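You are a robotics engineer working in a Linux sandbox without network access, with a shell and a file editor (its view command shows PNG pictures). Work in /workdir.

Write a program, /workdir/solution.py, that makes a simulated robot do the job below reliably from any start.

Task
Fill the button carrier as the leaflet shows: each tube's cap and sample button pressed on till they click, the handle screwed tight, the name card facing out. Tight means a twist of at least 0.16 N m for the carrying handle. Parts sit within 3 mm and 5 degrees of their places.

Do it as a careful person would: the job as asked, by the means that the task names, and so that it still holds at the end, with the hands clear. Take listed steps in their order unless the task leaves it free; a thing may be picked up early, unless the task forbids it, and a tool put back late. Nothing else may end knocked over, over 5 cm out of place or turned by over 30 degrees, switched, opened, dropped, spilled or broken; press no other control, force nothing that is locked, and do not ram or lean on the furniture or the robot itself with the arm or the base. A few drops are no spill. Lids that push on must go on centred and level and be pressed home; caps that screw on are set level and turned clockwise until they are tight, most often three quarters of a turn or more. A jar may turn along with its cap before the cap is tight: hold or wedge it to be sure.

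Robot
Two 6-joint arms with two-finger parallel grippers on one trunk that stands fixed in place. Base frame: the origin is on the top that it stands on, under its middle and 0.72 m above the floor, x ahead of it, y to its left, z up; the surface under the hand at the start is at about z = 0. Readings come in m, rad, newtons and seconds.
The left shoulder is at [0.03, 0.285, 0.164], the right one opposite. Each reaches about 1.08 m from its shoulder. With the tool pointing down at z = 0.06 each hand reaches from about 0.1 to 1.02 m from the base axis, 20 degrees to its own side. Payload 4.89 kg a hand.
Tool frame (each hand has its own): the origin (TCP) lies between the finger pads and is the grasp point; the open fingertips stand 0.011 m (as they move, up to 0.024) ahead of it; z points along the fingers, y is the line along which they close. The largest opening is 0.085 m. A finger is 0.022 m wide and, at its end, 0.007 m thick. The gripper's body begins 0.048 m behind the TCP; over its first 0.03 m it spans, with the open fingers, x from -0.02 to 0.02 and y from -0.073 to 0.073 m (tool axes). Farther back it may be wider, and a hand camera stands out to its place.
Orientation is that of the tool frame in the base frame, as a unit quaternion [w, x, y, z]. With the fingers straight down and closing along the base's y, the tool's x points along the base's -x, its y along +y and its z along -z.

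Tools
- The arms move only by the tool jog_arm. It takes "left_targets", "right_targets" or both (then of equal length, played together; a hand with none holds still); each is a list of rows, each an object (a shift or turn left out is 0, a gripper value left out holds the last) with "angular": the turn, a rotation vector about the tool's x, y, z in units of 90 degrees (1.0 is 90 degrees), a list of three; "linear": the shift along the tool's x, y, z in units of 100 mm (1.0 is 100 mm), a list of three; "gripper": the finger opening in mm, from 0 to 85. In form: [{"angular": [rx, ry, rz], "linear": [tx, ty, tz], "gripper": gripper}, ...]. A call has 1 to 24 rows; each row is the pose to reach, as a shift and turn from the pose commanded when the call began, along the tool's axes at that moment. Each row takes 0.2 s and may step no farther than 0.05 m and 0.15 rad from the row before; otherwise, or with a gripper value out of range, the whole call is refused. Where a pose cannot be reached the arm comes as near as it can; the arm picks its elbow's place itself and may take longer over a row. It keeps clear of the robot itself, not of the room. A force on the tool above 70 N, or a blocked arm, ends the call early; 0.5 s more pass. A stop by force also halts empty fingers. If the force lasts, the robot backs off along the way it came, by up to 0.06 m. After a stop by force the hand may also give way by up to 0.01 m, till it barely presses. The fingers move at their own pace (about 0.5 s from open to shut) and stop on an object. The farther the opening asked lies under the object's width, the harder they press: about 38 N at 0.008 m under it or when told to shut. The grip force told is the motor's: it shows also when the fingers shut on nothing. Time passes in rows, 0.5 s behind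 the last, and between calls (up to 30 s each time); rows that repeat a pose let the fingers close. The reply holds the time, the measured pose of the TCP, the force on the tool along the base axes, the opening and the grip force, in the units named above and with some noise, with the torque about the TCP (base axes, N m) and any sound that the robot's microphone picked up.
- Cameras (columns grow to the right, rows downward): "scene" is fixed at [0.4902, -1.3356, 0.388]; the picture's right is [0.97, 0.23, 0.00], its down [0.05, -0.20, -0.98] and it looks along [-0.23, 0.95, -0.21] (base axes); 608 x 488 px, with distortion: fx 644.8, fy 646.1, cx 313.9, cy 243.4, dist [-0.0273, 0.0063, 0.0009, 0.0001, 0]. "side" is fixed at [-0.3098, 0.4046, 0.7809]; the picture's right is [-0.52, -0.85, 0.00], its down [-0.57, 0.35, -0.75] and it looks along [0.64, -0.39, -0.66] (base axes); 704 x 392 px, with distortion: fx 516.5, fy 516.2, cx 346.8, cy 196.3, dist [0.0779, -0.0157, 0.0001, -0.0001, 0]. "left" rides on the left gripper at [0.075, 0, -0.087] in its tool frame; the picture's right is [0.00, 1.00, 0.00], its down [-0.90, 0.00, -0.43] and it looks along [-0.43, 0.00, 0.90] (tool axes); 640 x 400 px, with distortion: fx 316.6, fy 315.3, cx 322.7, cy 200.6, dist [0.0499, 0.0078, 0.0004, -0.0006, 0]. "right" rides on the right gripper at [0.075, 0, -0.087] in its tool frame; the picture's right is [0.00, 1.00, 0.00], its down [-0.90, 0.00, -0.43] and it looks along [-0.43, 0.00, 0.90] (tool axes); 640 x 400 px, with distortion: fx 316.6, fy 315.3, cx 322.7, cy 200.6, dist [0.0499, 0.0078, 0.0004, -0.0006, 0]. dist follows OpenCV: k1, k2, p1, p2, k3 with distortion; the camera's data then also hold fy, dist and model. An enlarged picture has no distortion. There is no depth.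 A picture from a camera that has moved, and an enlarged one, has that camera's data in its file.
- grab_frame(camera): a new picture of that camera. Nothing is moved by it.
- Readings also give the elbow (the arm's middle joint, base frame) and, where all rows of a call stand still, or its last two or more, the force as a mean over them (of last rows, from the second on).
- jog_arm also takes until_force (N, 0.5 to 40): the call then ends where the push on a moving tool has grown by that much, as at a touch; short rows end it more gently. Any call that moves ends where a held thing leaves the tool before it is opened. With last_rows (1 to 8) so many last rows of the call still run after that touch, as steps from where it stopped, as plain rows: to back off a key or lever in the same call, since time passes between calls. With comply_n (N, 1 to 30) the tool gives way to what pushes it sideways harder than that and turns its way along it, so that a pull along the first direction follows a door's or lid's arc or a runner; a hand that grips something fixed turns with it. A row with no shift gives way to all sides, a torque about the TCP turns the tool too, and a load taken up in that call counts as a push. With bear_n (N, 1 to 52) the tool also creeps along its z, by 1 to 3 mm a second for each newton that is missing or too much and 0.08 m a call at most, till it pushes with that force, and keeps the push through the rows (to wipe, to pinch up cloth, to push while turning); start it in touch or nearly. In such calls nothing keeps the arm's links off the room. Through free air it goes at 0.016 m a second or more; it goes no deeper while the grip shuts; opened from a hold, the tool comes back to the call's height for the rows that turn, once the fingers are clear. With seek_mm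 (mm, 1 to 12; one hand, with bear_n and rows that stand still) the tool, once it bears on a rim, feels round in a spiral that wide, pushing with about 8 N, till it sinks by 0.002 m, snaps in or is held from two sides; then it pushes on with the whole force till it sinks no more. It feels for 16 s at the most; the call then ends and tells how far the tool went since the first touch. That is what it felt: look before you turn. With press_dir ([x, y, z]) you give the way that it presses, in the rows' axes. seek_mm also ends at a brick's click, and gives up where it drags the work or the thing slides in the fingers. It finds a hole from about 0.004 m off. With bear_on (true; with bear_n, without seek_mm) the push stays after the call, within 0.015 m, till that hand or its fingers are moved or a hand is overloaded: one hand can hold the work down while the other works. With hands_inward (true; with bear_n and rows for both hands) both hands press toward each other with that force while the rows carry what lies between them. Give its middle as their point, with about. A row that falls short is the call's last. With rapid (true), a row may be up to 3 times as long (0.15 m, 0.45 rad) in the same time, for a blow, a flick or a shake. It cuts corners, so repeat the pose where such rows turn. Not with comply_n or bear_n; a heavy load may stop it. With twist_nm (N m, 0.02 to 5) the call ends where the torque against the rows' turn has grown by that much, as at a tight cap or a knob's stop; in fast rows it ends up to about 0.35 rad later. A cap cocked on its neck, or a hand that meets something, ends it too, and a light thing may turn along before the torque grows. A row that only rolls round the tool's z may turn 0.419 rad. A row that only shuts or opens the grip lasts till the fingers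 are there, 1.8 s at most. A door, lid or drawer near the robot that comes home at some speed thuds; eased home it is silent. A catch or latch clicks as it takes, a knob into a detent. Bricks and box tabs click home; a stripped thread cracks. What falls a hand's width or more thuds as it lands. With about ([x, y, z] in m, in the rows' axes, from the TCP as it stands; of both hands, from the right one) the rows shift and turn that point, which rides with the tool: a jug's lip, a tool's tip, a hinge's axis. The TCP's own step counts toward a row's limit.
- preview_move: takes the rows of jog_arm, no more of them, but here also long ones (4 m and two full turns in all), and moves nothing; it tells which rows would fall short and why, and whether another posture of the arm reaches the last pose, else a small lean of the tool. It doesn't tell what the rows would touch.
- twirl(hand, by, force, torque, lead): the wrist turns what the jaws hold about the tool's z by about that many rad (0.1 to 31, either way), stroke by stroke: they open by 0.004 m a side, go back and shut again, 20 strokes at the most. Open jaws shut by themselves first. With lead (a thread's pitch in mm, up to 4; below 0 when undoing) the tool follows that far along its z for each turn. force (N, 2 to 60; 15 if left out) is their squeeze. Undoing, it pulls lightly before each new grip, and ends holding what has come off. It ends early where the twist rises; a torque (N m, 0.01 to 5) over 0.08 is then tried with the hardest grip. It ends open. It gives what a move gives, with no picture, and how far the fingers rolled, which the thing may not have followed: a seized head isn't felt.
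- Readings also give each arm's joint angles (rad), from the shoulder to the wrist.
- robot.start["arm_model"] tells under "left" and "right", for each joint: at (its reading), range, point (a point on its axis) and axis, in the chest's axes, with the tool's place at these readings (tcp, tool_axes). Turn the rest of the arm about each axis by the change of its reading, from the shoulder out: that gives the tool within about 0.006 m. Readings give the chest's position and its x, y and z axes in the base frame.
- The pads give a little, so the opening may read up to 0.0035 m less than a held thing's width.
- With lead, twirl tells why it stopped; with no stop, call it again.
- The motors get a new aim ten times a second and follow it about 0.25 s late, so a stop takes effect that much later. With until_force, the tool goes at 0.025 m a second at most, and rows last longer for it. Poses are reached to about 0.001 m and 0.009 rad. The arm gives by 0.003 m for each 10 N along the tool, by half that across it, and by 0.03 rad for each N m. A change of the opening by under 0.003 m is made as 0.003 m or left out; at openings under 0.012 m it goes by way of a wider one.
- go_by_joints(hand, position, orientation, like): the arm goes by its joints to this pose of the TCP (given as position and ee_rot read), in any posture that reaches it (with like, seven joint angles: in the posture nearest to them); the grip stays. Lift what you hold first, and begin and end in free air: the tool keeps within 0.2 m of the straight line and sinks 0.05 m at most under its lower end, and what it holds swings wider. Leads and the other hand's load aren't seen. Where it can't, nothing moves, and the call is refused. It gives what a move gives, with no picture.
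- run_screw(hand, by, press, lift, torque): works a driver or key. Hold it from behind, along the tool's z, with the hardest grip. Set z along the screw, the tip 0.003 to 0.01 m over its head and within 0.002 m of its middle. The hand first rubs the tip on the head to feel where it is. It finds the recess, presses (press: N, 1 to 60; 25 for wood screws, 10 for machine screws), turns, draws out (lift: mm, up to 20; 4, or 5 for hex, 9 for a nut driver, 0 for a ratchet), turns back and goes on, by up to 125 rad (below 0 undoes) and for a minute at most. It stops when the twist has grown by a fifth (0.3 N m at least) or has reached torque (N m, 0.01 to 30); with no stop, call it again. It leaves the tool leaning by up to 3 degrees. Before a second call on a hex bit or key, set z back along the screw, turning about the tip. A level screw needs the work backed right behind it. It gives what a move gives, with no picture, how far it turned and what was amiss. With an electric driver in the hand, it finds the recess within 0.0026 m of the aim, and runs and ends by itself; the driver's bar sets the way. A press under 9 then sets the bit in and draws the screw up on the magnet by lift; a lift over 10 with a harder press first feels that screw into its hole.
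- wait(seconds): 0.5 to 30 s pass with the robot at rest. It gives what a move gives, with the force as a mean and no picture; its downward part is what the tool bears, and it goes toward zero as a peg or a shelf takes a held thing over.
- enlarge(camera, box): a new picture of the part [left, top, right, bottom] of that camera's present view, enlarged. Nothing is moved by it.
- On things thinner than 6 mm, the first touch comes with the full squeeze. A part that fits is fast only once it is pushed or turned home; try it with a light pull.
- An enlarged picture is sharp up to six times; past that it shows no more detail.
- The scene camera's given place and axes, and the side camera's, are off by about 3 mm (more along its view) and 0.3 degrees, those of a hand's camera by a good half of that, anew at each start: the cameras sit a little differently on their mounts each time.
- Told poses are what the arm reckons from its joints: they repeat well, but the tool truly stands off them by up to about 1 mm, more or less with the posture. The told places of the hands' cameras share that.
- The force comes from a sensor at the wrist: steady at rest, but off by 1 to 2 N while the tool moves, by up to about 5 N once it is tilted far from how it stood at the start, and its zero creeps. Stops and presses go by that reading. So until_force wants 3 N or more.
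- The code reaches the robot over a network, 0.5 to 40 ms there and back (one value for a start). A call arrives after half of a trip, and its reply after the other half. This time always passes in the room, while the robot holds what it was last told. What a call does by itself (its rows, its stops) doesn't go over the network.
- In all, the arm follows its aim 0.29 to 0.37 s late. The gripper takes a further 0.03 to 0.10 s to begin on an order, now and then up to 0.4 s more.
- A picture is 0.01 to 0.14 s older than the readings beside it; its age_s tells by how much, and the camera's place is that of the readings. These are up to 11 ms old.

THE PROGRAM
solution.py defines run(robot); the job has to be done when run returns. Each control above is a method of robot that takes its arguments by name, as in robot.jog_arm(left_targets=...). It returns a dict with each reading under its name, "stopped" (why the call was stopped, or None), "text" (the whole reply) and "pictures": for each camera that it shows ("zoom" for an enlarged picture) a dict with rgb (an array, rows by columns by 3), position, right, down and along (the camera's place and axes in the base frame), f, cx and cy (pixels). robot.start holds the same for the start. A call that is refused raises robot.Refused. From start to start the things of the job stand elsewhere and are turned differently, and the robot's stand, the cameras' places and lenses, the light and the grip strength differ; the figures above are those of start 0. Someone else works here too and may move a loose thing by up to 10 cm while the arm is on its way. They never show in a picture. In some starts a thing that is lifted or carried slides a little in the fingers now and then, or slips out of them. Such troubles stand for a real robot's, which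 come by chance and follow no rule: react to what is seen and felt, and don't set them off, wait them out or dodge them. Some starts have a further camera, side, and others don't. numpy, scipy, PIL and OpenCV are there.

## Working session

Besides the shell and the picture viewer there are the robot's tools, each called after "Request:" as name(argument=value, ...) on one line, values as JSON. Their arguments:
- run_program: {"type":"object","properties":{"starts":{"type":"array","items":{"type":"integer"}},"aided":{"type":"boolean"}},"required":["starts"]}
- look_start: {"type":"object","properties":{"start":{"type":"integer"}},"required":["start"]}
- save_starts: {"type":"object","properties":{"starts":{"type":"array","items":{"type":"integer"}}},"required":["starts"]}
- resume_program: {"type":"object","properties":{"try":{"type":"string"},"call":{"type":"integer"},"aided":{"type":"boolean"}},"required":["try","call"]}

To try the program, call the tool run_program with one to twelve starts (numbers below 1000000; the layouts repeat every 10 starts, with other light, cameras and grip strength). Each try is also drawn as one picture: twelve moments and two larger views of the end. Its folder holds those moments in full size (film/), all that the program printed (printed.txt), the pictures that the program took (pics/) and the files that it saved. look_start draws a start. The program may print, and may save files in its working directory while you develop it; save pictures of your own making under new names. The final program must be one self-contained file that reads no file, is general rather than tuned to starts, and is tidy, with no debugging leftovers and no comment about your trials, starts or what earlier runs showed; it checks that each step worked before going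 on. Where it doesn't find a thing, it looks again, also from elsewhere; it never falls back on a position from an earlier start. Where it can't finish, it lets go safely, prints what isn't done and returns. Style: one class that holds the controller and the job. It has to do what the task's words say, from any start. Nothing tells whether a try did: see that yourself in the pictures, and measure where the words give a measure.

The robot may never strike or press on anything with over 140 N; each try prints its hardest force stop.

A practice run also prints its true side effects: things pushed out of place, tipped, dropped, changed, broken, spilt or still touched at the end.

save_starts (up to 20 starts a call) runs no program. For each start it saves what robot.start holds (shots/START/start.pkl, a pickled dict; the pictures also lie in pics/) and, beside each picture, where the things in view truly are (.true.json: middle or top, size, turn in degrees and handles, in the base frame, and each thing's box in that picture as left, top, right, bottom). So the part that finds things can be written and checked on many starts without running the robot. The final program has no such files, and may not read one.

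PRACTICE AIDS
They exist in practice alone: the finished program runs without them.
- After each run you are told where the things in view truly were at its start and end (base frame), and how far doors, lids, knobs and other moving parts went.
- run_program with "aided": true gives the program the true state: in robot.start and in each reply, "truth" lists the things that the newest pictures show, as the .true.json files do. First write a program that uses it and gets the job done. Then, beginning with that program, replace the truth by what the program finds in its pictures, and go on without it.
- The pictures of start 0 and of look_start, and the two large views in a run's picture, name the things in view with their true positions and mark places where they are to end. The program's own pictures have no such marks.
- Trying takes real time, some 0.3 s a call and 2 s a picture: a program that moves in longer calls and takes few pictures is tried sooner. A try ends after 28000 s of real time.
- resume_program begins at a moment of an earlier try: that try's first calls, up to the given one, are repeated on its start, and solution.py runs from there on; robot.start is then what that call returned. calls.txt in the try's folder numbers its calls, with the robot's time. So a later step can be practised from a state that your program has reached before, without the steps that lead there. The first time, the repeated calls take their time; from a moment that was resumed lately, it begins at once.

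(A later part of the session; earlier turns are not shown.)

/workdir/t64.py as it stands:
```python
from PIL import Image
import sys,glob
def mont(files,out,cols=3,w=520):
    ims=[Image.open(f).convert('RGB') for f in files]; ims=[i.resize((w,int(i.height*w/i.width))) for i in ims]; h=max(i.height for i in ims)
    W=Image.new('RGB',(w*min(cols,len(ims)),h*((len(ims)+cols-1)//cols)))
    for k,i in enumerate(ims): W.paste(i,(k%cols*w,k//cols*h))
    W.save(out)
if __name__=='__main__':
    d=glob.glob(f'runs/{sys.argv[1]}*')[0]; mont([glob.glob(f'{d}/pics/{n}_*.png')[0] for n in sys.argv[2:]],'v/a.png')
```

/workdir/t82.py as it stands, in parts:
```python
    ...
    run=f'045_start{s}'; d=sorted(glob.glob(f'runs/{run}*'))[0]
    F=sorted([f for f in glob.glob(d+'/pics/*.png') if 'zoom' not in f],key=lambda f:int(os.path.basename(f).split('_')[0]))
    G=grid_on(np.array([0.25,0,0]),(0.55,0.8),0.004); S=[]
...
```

View /workdir/runs/049_start91/film.png

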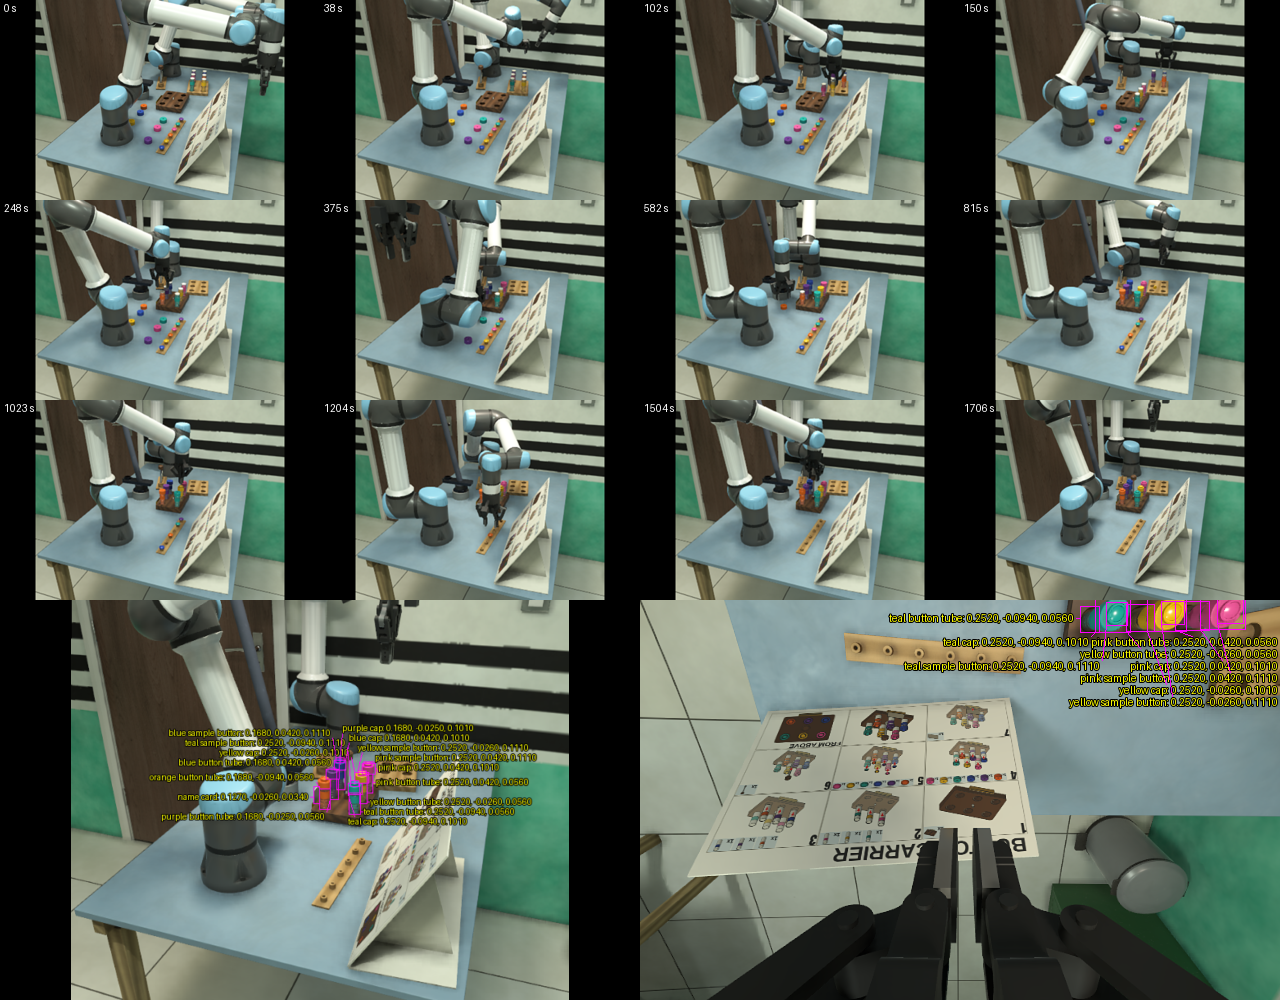

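```bash
cd /workdir; cat > t86.py <<'E'
import glob,sys,cv2,numpy as np
def tile(im,w,h):
    s=min(w/im.shape[1],h/im.shape[0]); im=cv2.resize(im,None,fx=s,fy=s,interpolation=cv2.INTER_CUBIC if s>1 else cv2.INTER_AREA)
    o=np.zeros((h,w,3),np.uint8); o[:im.shape[0],:im.shape[1]]=im[:h,:w]; return o
rows=[]
for n in sys.argv[2:]:
    d=glob.glob(f'runs/{sys.argv[1]}_start{n}')[0]; P=sorted(glob.glob(d+'/pics/*.png'))
    wide=[p for p in P if 'zoom' not in p][-1]; zoom=[p for p in P if 'zoom' in p][-1]; end=cv2.imread(sorted(glob.glob(d+'/film/*.png'))[-1])
    r=np.hstack([tile(cv2.imread(wide),480,300),tile(cv2.imread(zoom),480,300),tile(end[130:330,200:500],450,300)])
    cv2.putText(r,n,(5,25),0,0.9,(0,255,255),2); rows.append(r)
cv2.imwrite('v/a.png',np.vstack(rows[:5]))
if len(rows)>5: cv2.imwrite('v/b.png',np.vstack(rows[5:]))
E
python3 t86.py 049 90 91 92 93 94 95 96 97 98 99
```

```text
(no output)
```

View /workdir/v/a.png

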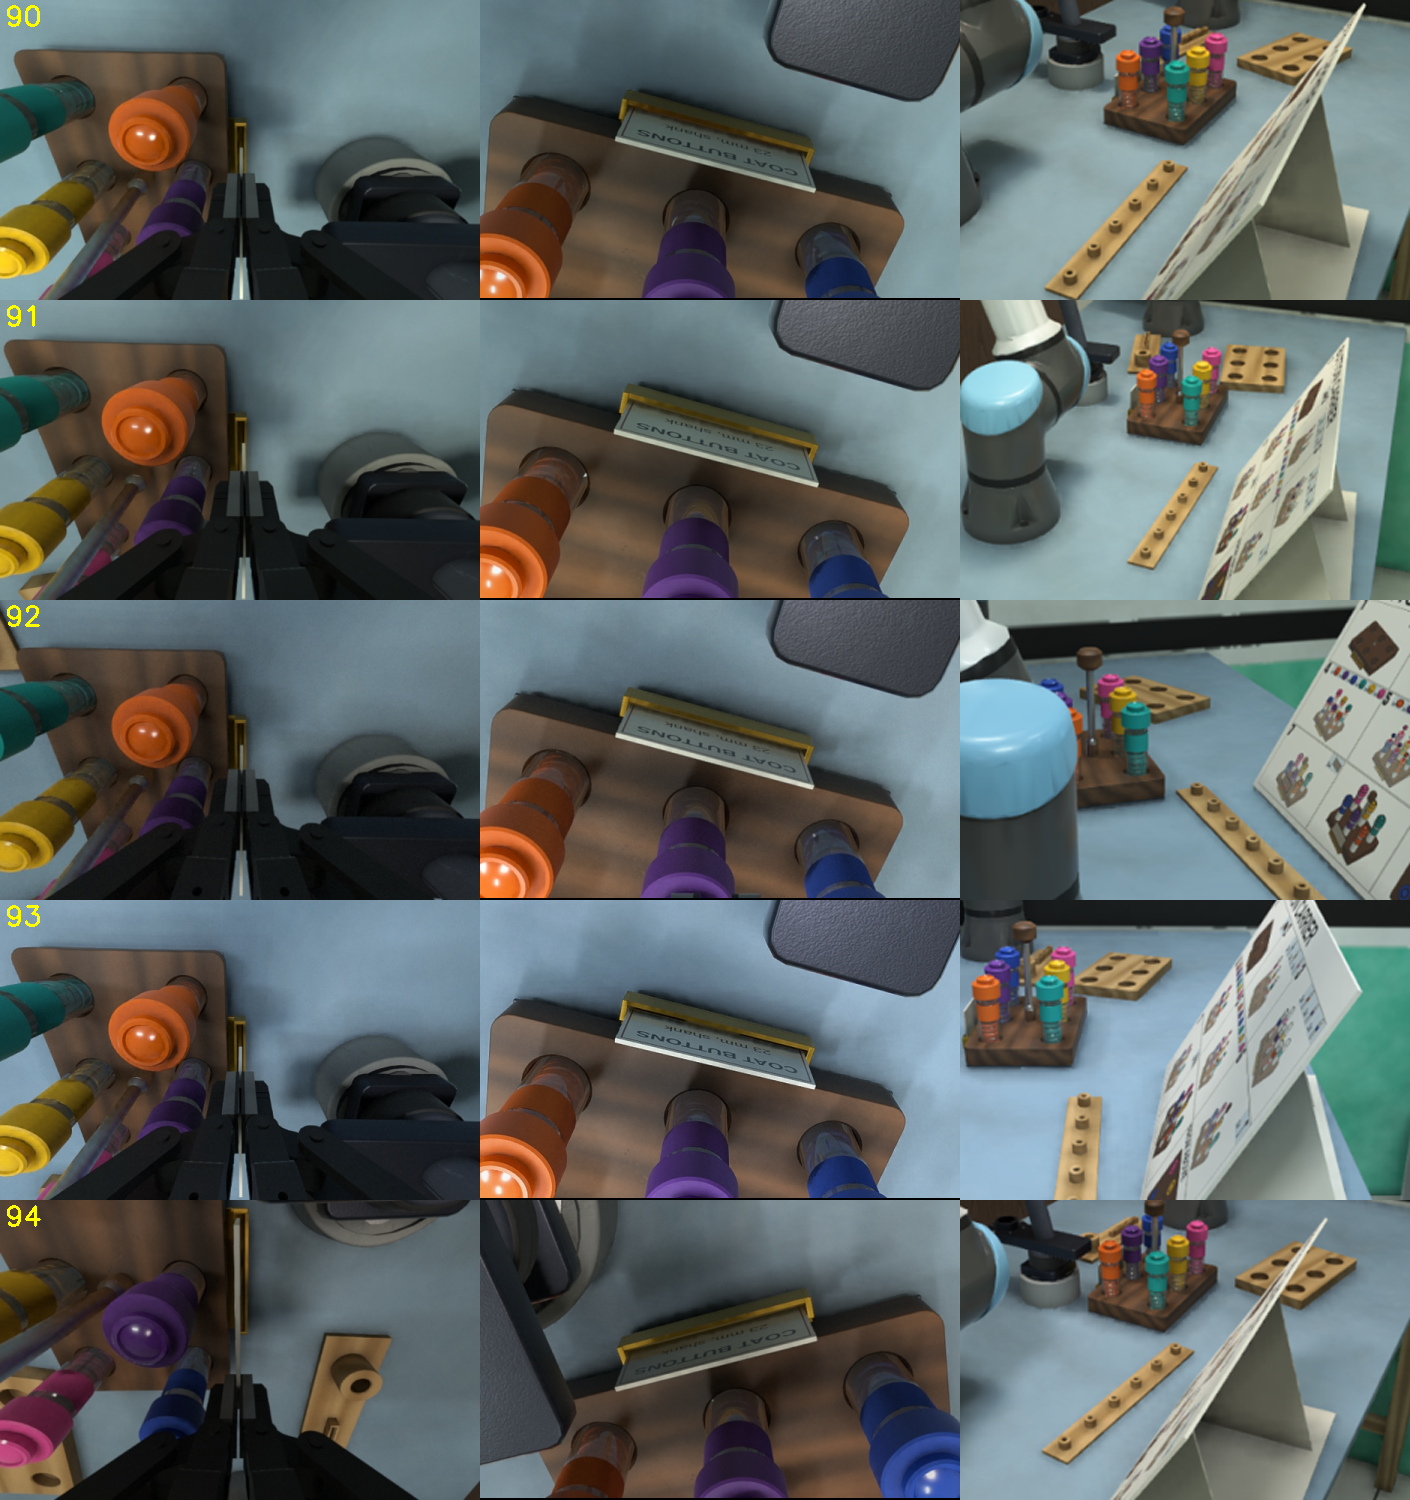

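View /workdir/v/b.png

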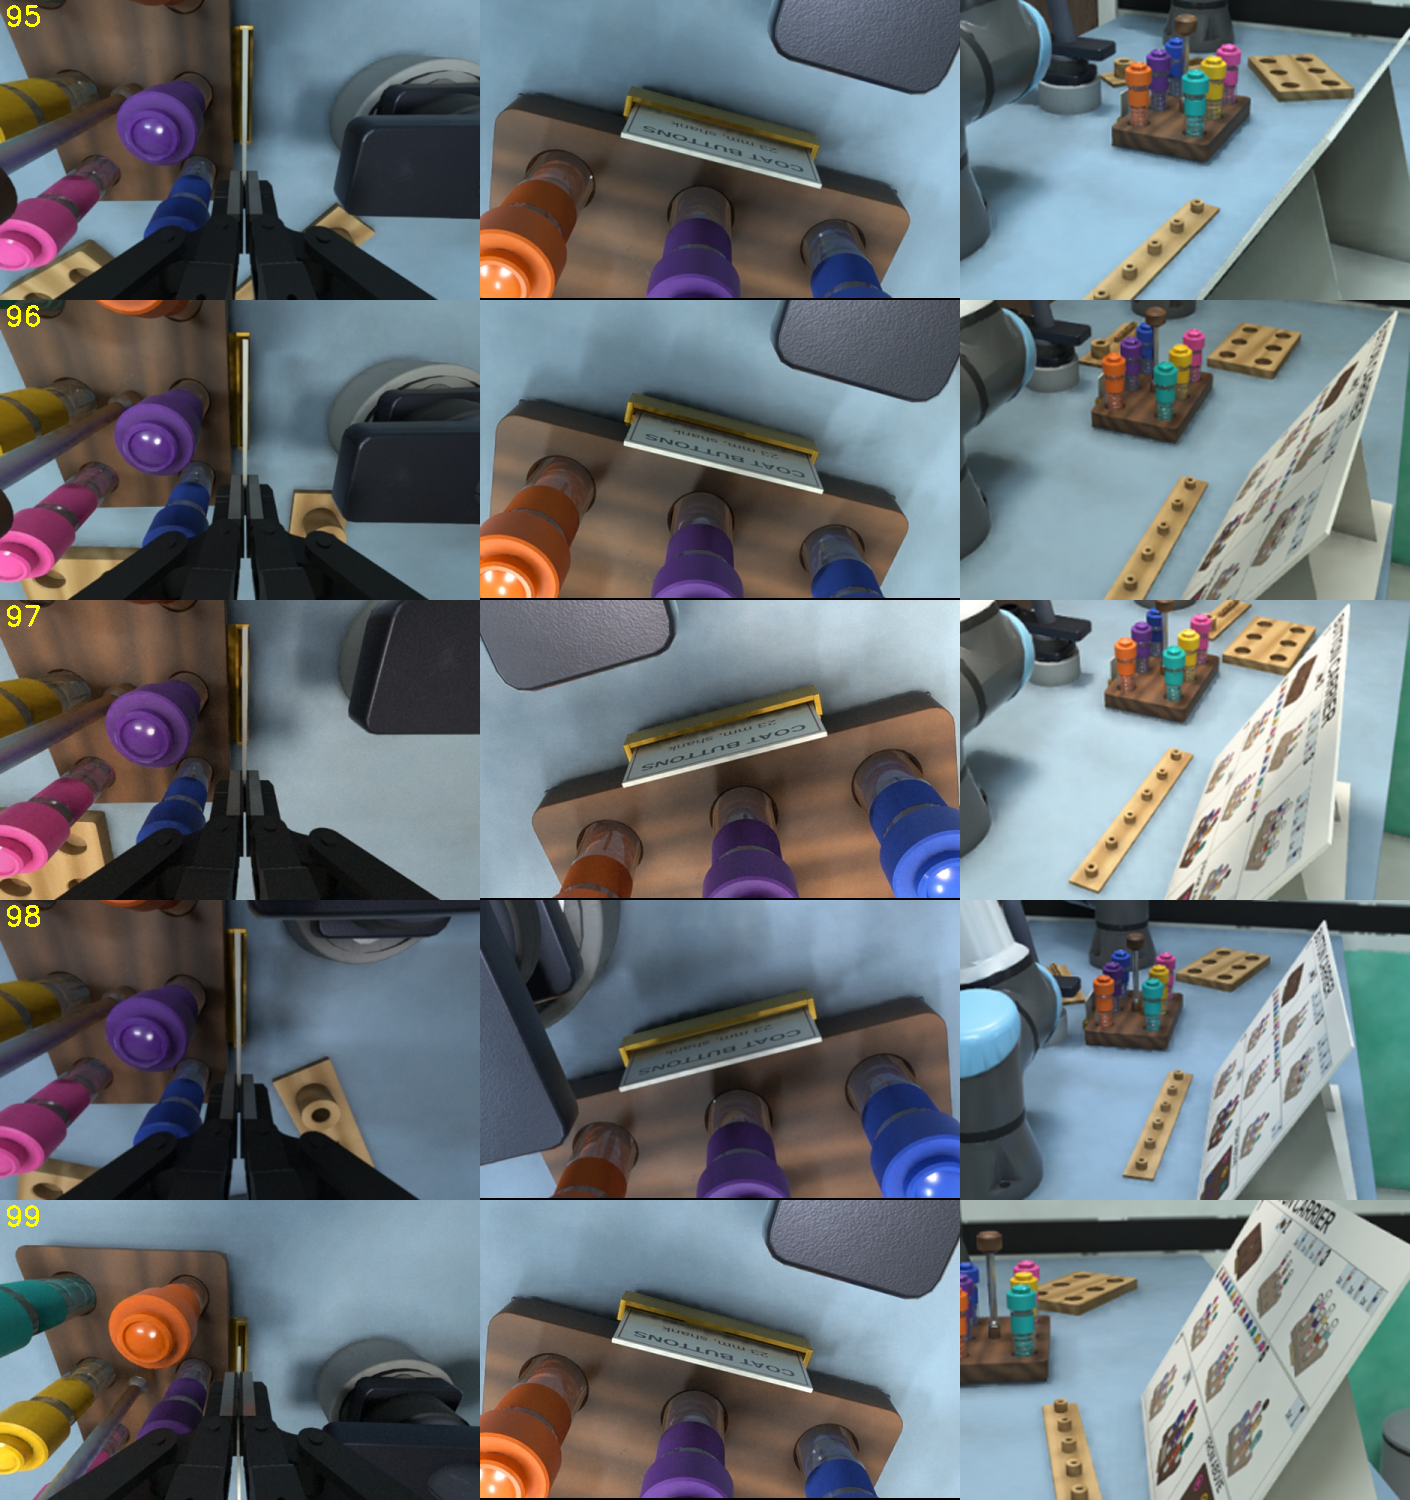

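```bash
cd /workdir; cat t77.py; for n in 90 91 92 93 94 95 96 97 98 99; do echo -n "$n twirls: "; grep twirl runs/049_start$n/calls.txt | awk '{printf "%s(%ss) ",$1,$2}'; echo; done; for n in 92 99; do ls runs/049_start$n/pics/*.png | tail -14 | xargs -n1 basename | tr '\n' ' '; echo; done
python3 - <<'E'
import glob,cv2,numpy as np
rows=[]
for n in (92,99):
    P=sorted(glob.glob(f'/workdir/runs/049_start{n}/pics/*.png'))[-12:]
    T=[cv2.putText(cv2.resize(cv2.imread(p),(320,200),interpolation=cv2.INTER_AREA),f'{n} '+p.split('/')[-1][:-4],(4,18),0,0.55,(0,255,255),2) for p in P]
    rows+=[np.hstack(T[i:i+4]) for i in (0,4,8)]
cv2.imwrite('/workdir/v/c.png',np.vstack(rows))
E
```

```text
from t64 import *
import json,numpy as np
from PIL import ImageDraw
d=glob.glob(f'runs/{sys.argv[1]}*')[0]; a,b=int(sys.argv[2]),int(sys.argv[3]); w=int(sys.argv[4]) if len(sys.argv)>4 else 320
F=[f for f in sorted(glob.glob(d+'/pics/*.png'),key=lambda f:int(f.split('/')[-1].split('_')[0])) if a<=int(f.split('/')[-1].split('_')[0])<=b]
cols=max(1,1600//w); ims=[]
for f in F:
    i=Image.open(f).convert('RGB'); i=i.resize((w,int(i.height*w/i.width))); ImageDraw.Draw(i).text((2,2),f.split('/')[-1][:-4],fill=(255,0,0)); ims.append(i)
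h=max(i.height for i in ims); W=Image.new('RGB',(w*min(cols,len(ims)),h*((len(ims)+cols-1)//cols)))
for k,i in enumerate(ims): W.paste(i,(k%cols*w,k//cols*h))
W.save('v/a.png')
90 twirls: 416(971.2s) 417(1026.0s) 418(1049.8s) 419(1062.5s) 
91 twirls: 562(1427.2s) 563(1481.4s) 564(1503.8s) 565(1516.5s) 
92 twirls: 499(1071.7s) 500(1119.6s) 501(1143.3s) 502(1156.7s) 
93 twirls: 423(966.5s) 424(1021.3s) 425(1035.7s) 426(1048.2s) 
94 twirls: 394(866.4s) 395(912.8s) 396(936.4s) 397(949.8s) 
95 twirls: 419(997.1s) 420(1050.4s) 421(1073.4s) 422(1086.1s) 
96 twirls: 451(1027.8s) 452(1101.9s) 453(1116.8s) 454(1129.5s) 
97 twirls: 599(1243.9s) 600(1292.2s) 601(1315.6s) 602(1328.7s) 
98 twirls: 464(1034.9s) 465(1088.9s) 466(1103.8s) 467(1116.4s) 
99 twirls: 418(966.0s) 419(1026.0s) 420(1040.9s) 421(1053.8s) 
524_zoom.png 528_zoom.png 531_zoom.png 534_zoom.png 537_zoom.png 543_right.png 544_right.png 545_zoom.png 551_zoom.png 567_right.png 569_zoom.png 573_zoom.png 579_right.png 590_zoom.png 
427_zoom.png 433_zoom.png 434_zoom.png 441_zoom.png 451_zoom.png 459_right.png 460_right.png 461_zoom.png 467_zoom.png 482_right.png 486_zoom.png 490_zoom.png 498_right.png 508_zoom.png 
```

View /workdir/v/c.png

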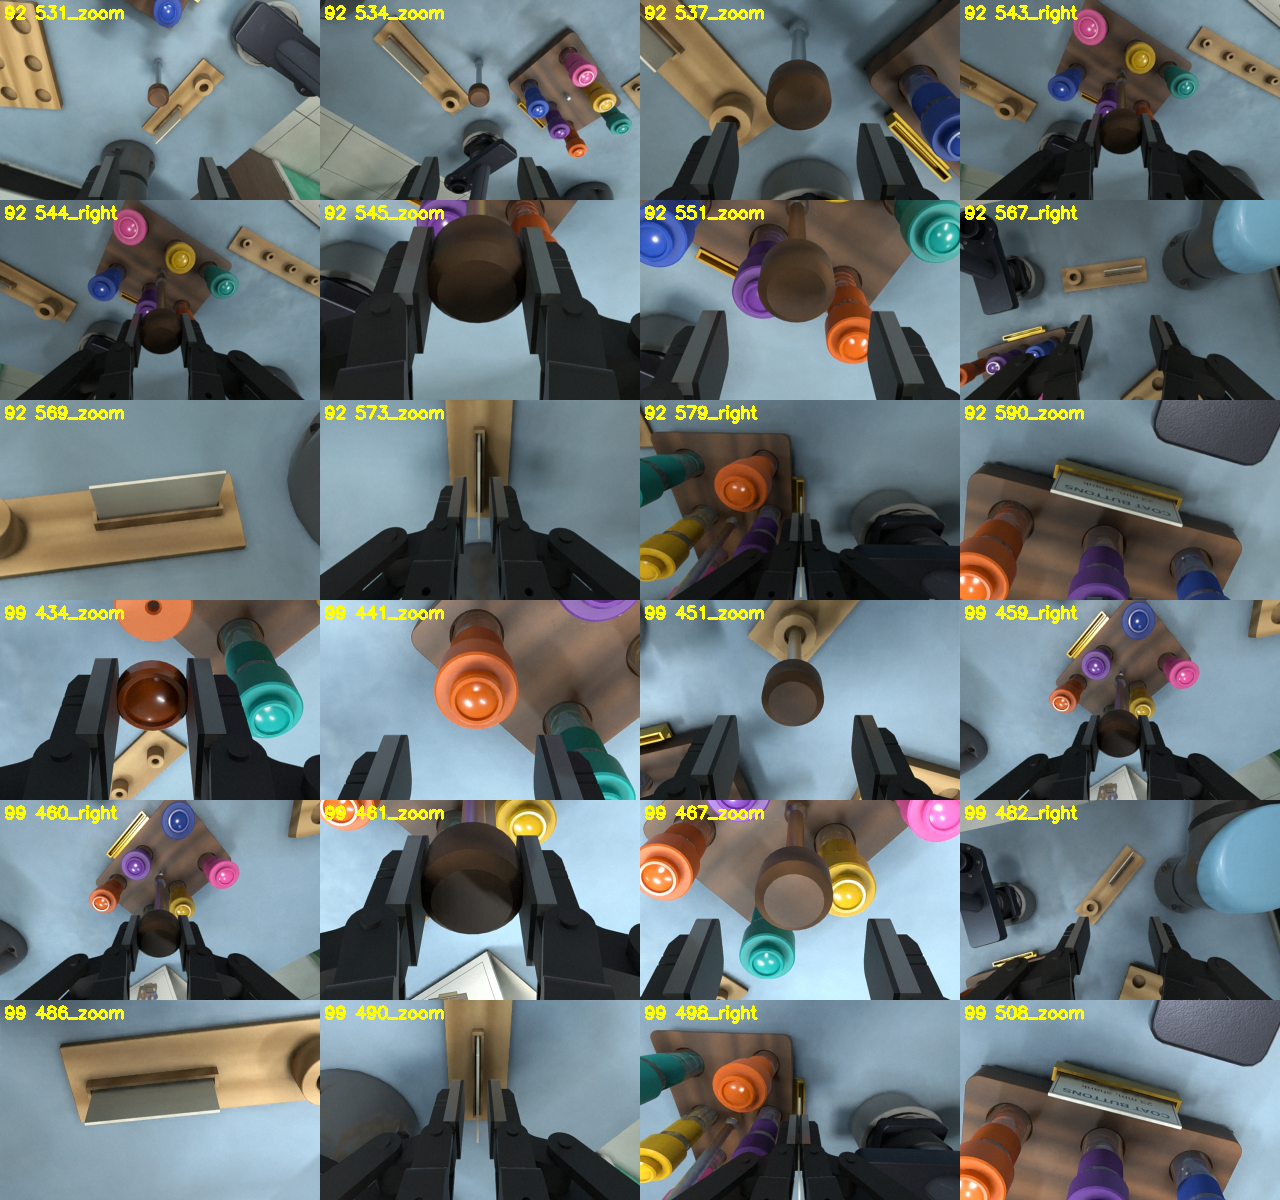

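```bash
cd /workdir; grep -n "open(\|pickle\|truth\|import os\|sleep\|TODO\|debug" solution.py; grep -n "^class \|^def run\|print(" solution.py; grep -n "#" solution.py | grep -v "# --" | cut -c1-170
python3 - <<'E'
import glob,cv2,numpy as np,json
def pics(n): return sorted(glob.glob(f'/workdir/runs/049_start{n}/pics/*.png'))
for n in (91,96,97): print(n,' '.join(p.split('/')[-1][:-4].replace('_zoom','z').replace('_right','r').replace('_left','l') for p in pics(n)))
E
```

```text
981:class CarrierJob:
1992:                print("Trying again:", trouble)
2008:                        print("Left out:", trouble)
2010:            print("Stopped:", trouble)
2014:            print("Not done:", ", ".join(left))
2020:def run(robot):
236:# For each colour: its hue, how far the hue may be off, and its least saturation.
367:# Each of these rates, for lines of colours that run from inside a thing to outside, where its edge is.
487:# Round parts: radius, height, the height of the top at the start, and the rings that show in a picture.
488:# A ring is its radius, its depth under the top, and how far its wall goes down from there.
494:# Between which depths under its top a part's side is coloured.
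496:# The rings that show of a long part in the fingers. Each also has the side on which the label lies (1 under it, -1 over it),
497:# whether only its front shows, and a weight.
737:# The cylinders that make up each round part, its plainest one first: radius, depth under the part's top, length, what it
738:# looks like, the end of the part that has to face the camera for it to show (1 the top, -1 the foot, 0 either), and its weight.
744:# The tilts in degrees at which a part most often comes to rest.
800:            # The handle looks much like the carrier, so an edge counts only along with the one opposite.
858:# A part's width, the opening that takes it, the opening that lets it go, how deep under its top it is gripped, how far the
859:# fingertips reach past that point, the height of its top in the carrier, that height while its place is looked at, and
860:# the room that is kept under it on its way, as it may slide or swing down in the fingers.
867:# For a fallen part: how deep under its top it can be gripped, how far the fingers may reach under that point,
868:# and the tilts in degrees at which it can be put down, the most useful first.
923:        # The card is held near an end, so that the gripper's knuckles pass between two caps.
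959:# For setting a round part in: from how far over its place it goes slowly, the force that ends its way, and between which
960:# heights over its place it then stands if it has gone in. Where it hasn't, it is tried at the spots round that place.
961:# It may stand higher by the slack if it has sunk clearly deeper than at another spot.
967:# Where each kind of thing is looked for at first: the middle and the half sizes of an area.
971:# Where the hands' cameras stand for the first look round, and the tools' tilt there in degrees.
974:# The part of the table on which a fallen thing is looked for, and the places that are looked at for it.
1559:            # Where the fingers reach lower than the part, it is let go a little over the surface.
1637:            # From here the card shows only edge on, so its earlier measure stands unless it has moved.
1791:            # Little of the carrier shows from here, so the earlier measure keeps half its weight.
1833:        # Leaning outward keeps the gripper's knuckles off the caps.
91 000l 000r 000_scene 000_side 004r 006r 009r 012z 014l 017l 019l 023r 026l 028r 030r 037z 045r 046r 047z 054z 056z 064r 065r 066z 073z 075z 083r 084r 085z 091z 094z 102r 103r 104z 110z 112z 120r 121r 122z 128z 130z 139r 140r 141z 147z 157z 166z 167z 174z 185z 195z 196z 203z 213z 221z 222z 229z 239z 247z 248z 254z 269z 278z 279z 285z 297z 303z 304z 310z 321z 329z 330z 336z 344z 355z 358z 363z 366z 368z 372z 376z 387z 390z 395z 398z 401z 405z 413z 429z 432z 435z 439z 443z 446z 449z 456z 457z 463z 472z 478z 479z 485z 493z 503z 504z 510z 519z 527z 528z 534z 546z 555z 559z 562z 565z 570z 573z 575z 582z 583z 589z 601z 608r 609r 610z 616z 631r 633z 637z 639r 641z 648r 671z 673z 676z 678z 682z 684z 686z 689z 691z 700r 710z
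96 000l 000r 000_scene 000_side 003r 006r 008r 011z 013l 016l 020z 028l 029l 030z 037z 039z 047l 048l 049z 056z 059z 072z 076z 082z 086z 090z 095z 098z 105l 106l 107z 113z 115z 123l 124l 126l 127l 128z 134z 137z 146l 147l 148z 153z 158z 166l 167l 168z 174z 177z 180l 183z 191z 192z 198z 209z 218z 219z 225z 235z 242z 243z 249z 259z 267z 268z 274z 287z 296z 297z 303z 314z 320z 321z 327z 339z 347z 348z 354z 363z 371z 372z 379z 386z 393z 394z 401z 413z 423z 424z 431z 440z 448z 449z 455z 462z 470z 471z 477z 486z 493r 494r 495z 501z 516r 518z 521z 528r 538z
97 000l 000r 000_scene 000_side 004r 006r 009r 012z 014l 017l 021z 029l 030l 031z 037z 040z 048l 049l 050z 057z 059z 068l 069l 071z 077z 080z 087l 088l 089z 095z 097z 106l 107l 108z 114z 118z 127l 128l 129z 135z 140z 148z 149z 156z 167z 177z 178z 184z 197z 203z 204z 223z 224z 256z 257z 349z 353z 357z 360z 363z 368z 370z 376z 377z 396z 397z 403z 413z 416l 418z 426z 427z 433z 445z 453z 454z 460z 472z 478z 479z 486z 496z 504z 505z 511z 521z 530z 531z 537z 544z 551z 552z 558z 566z 575z 576z 582z 590z 597z 598z 605z 613z 620z 621z 627z 638z 644r 645r 646z 652z 667r 669z 673z 680r 692z
```

```bash
cd /workdir; python3 - <<'E'
import glob,cv2,numpy as np
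S={91:[344,358,368,387,398,546,559,565,648,676],96:[59,76,86,95,98],97:[203,204,257,353,368]}
T=[]
for n,ks in S.items():
    for k in ks:
        p=glob.glob(f'/workdir/runs/049_start{n}/pics/{k:03d}_*.png')[0]
        T.append(cv2.putText(cv2.resize(cv2.imread(p),(320,200),interpolation=cv2.INTER_AREA),f'{n} {k}',(4,18),0,0.55,(0,255,255),2))
cv2.imwrite('/workdir/v/c.png',np.vstack([np.hstack(T[i:i+5]) for i in range(0,20,5)]))
E
cmp solution.py runs/049_start99/solution.py && echo "solution.py is the file that was run"
```

```text
solution.py is the file that was run
```

View /workdir/v/c.png

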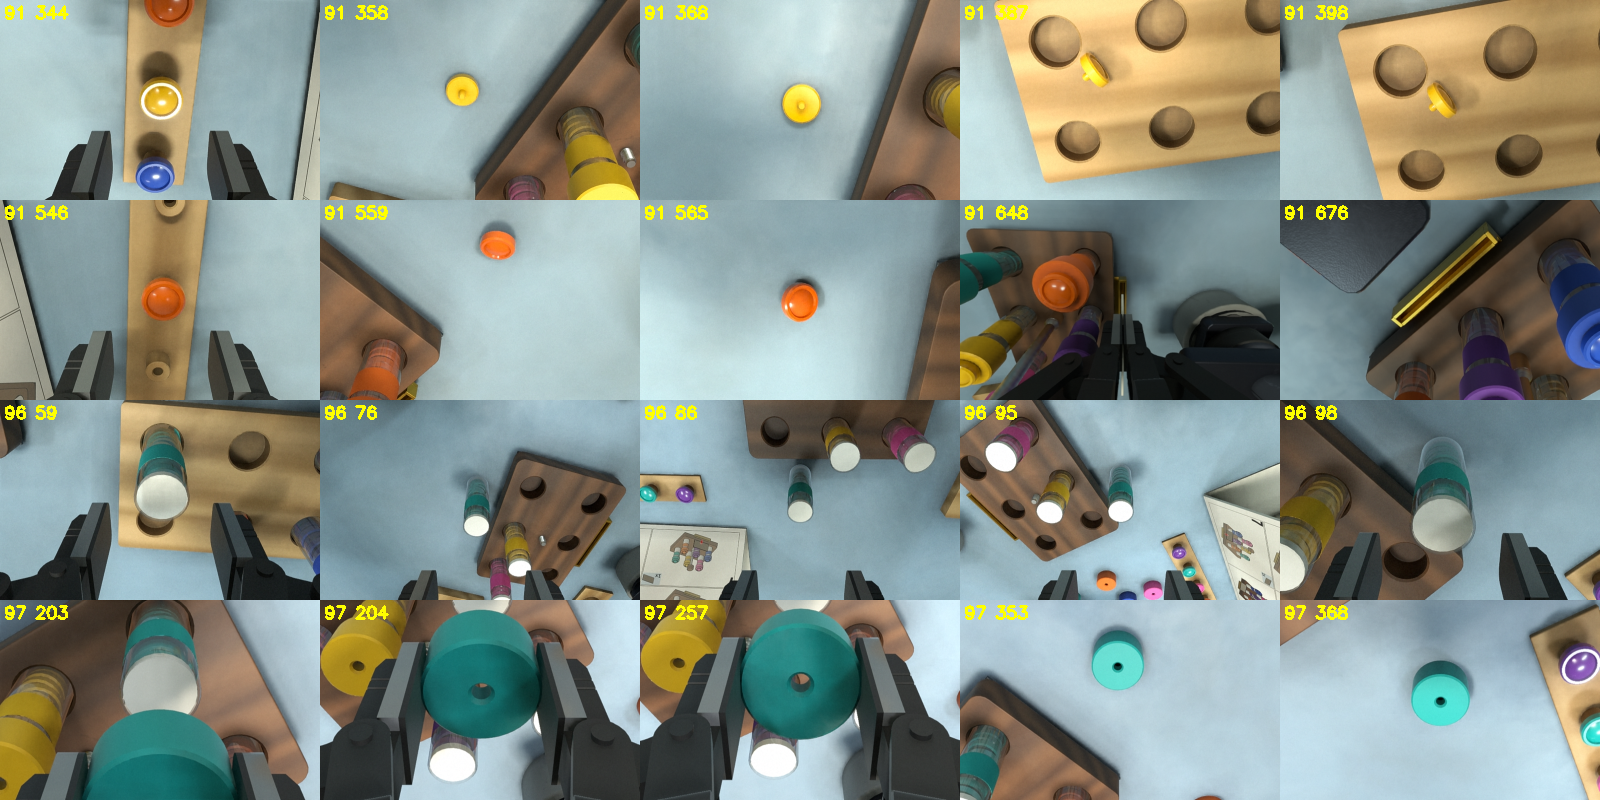

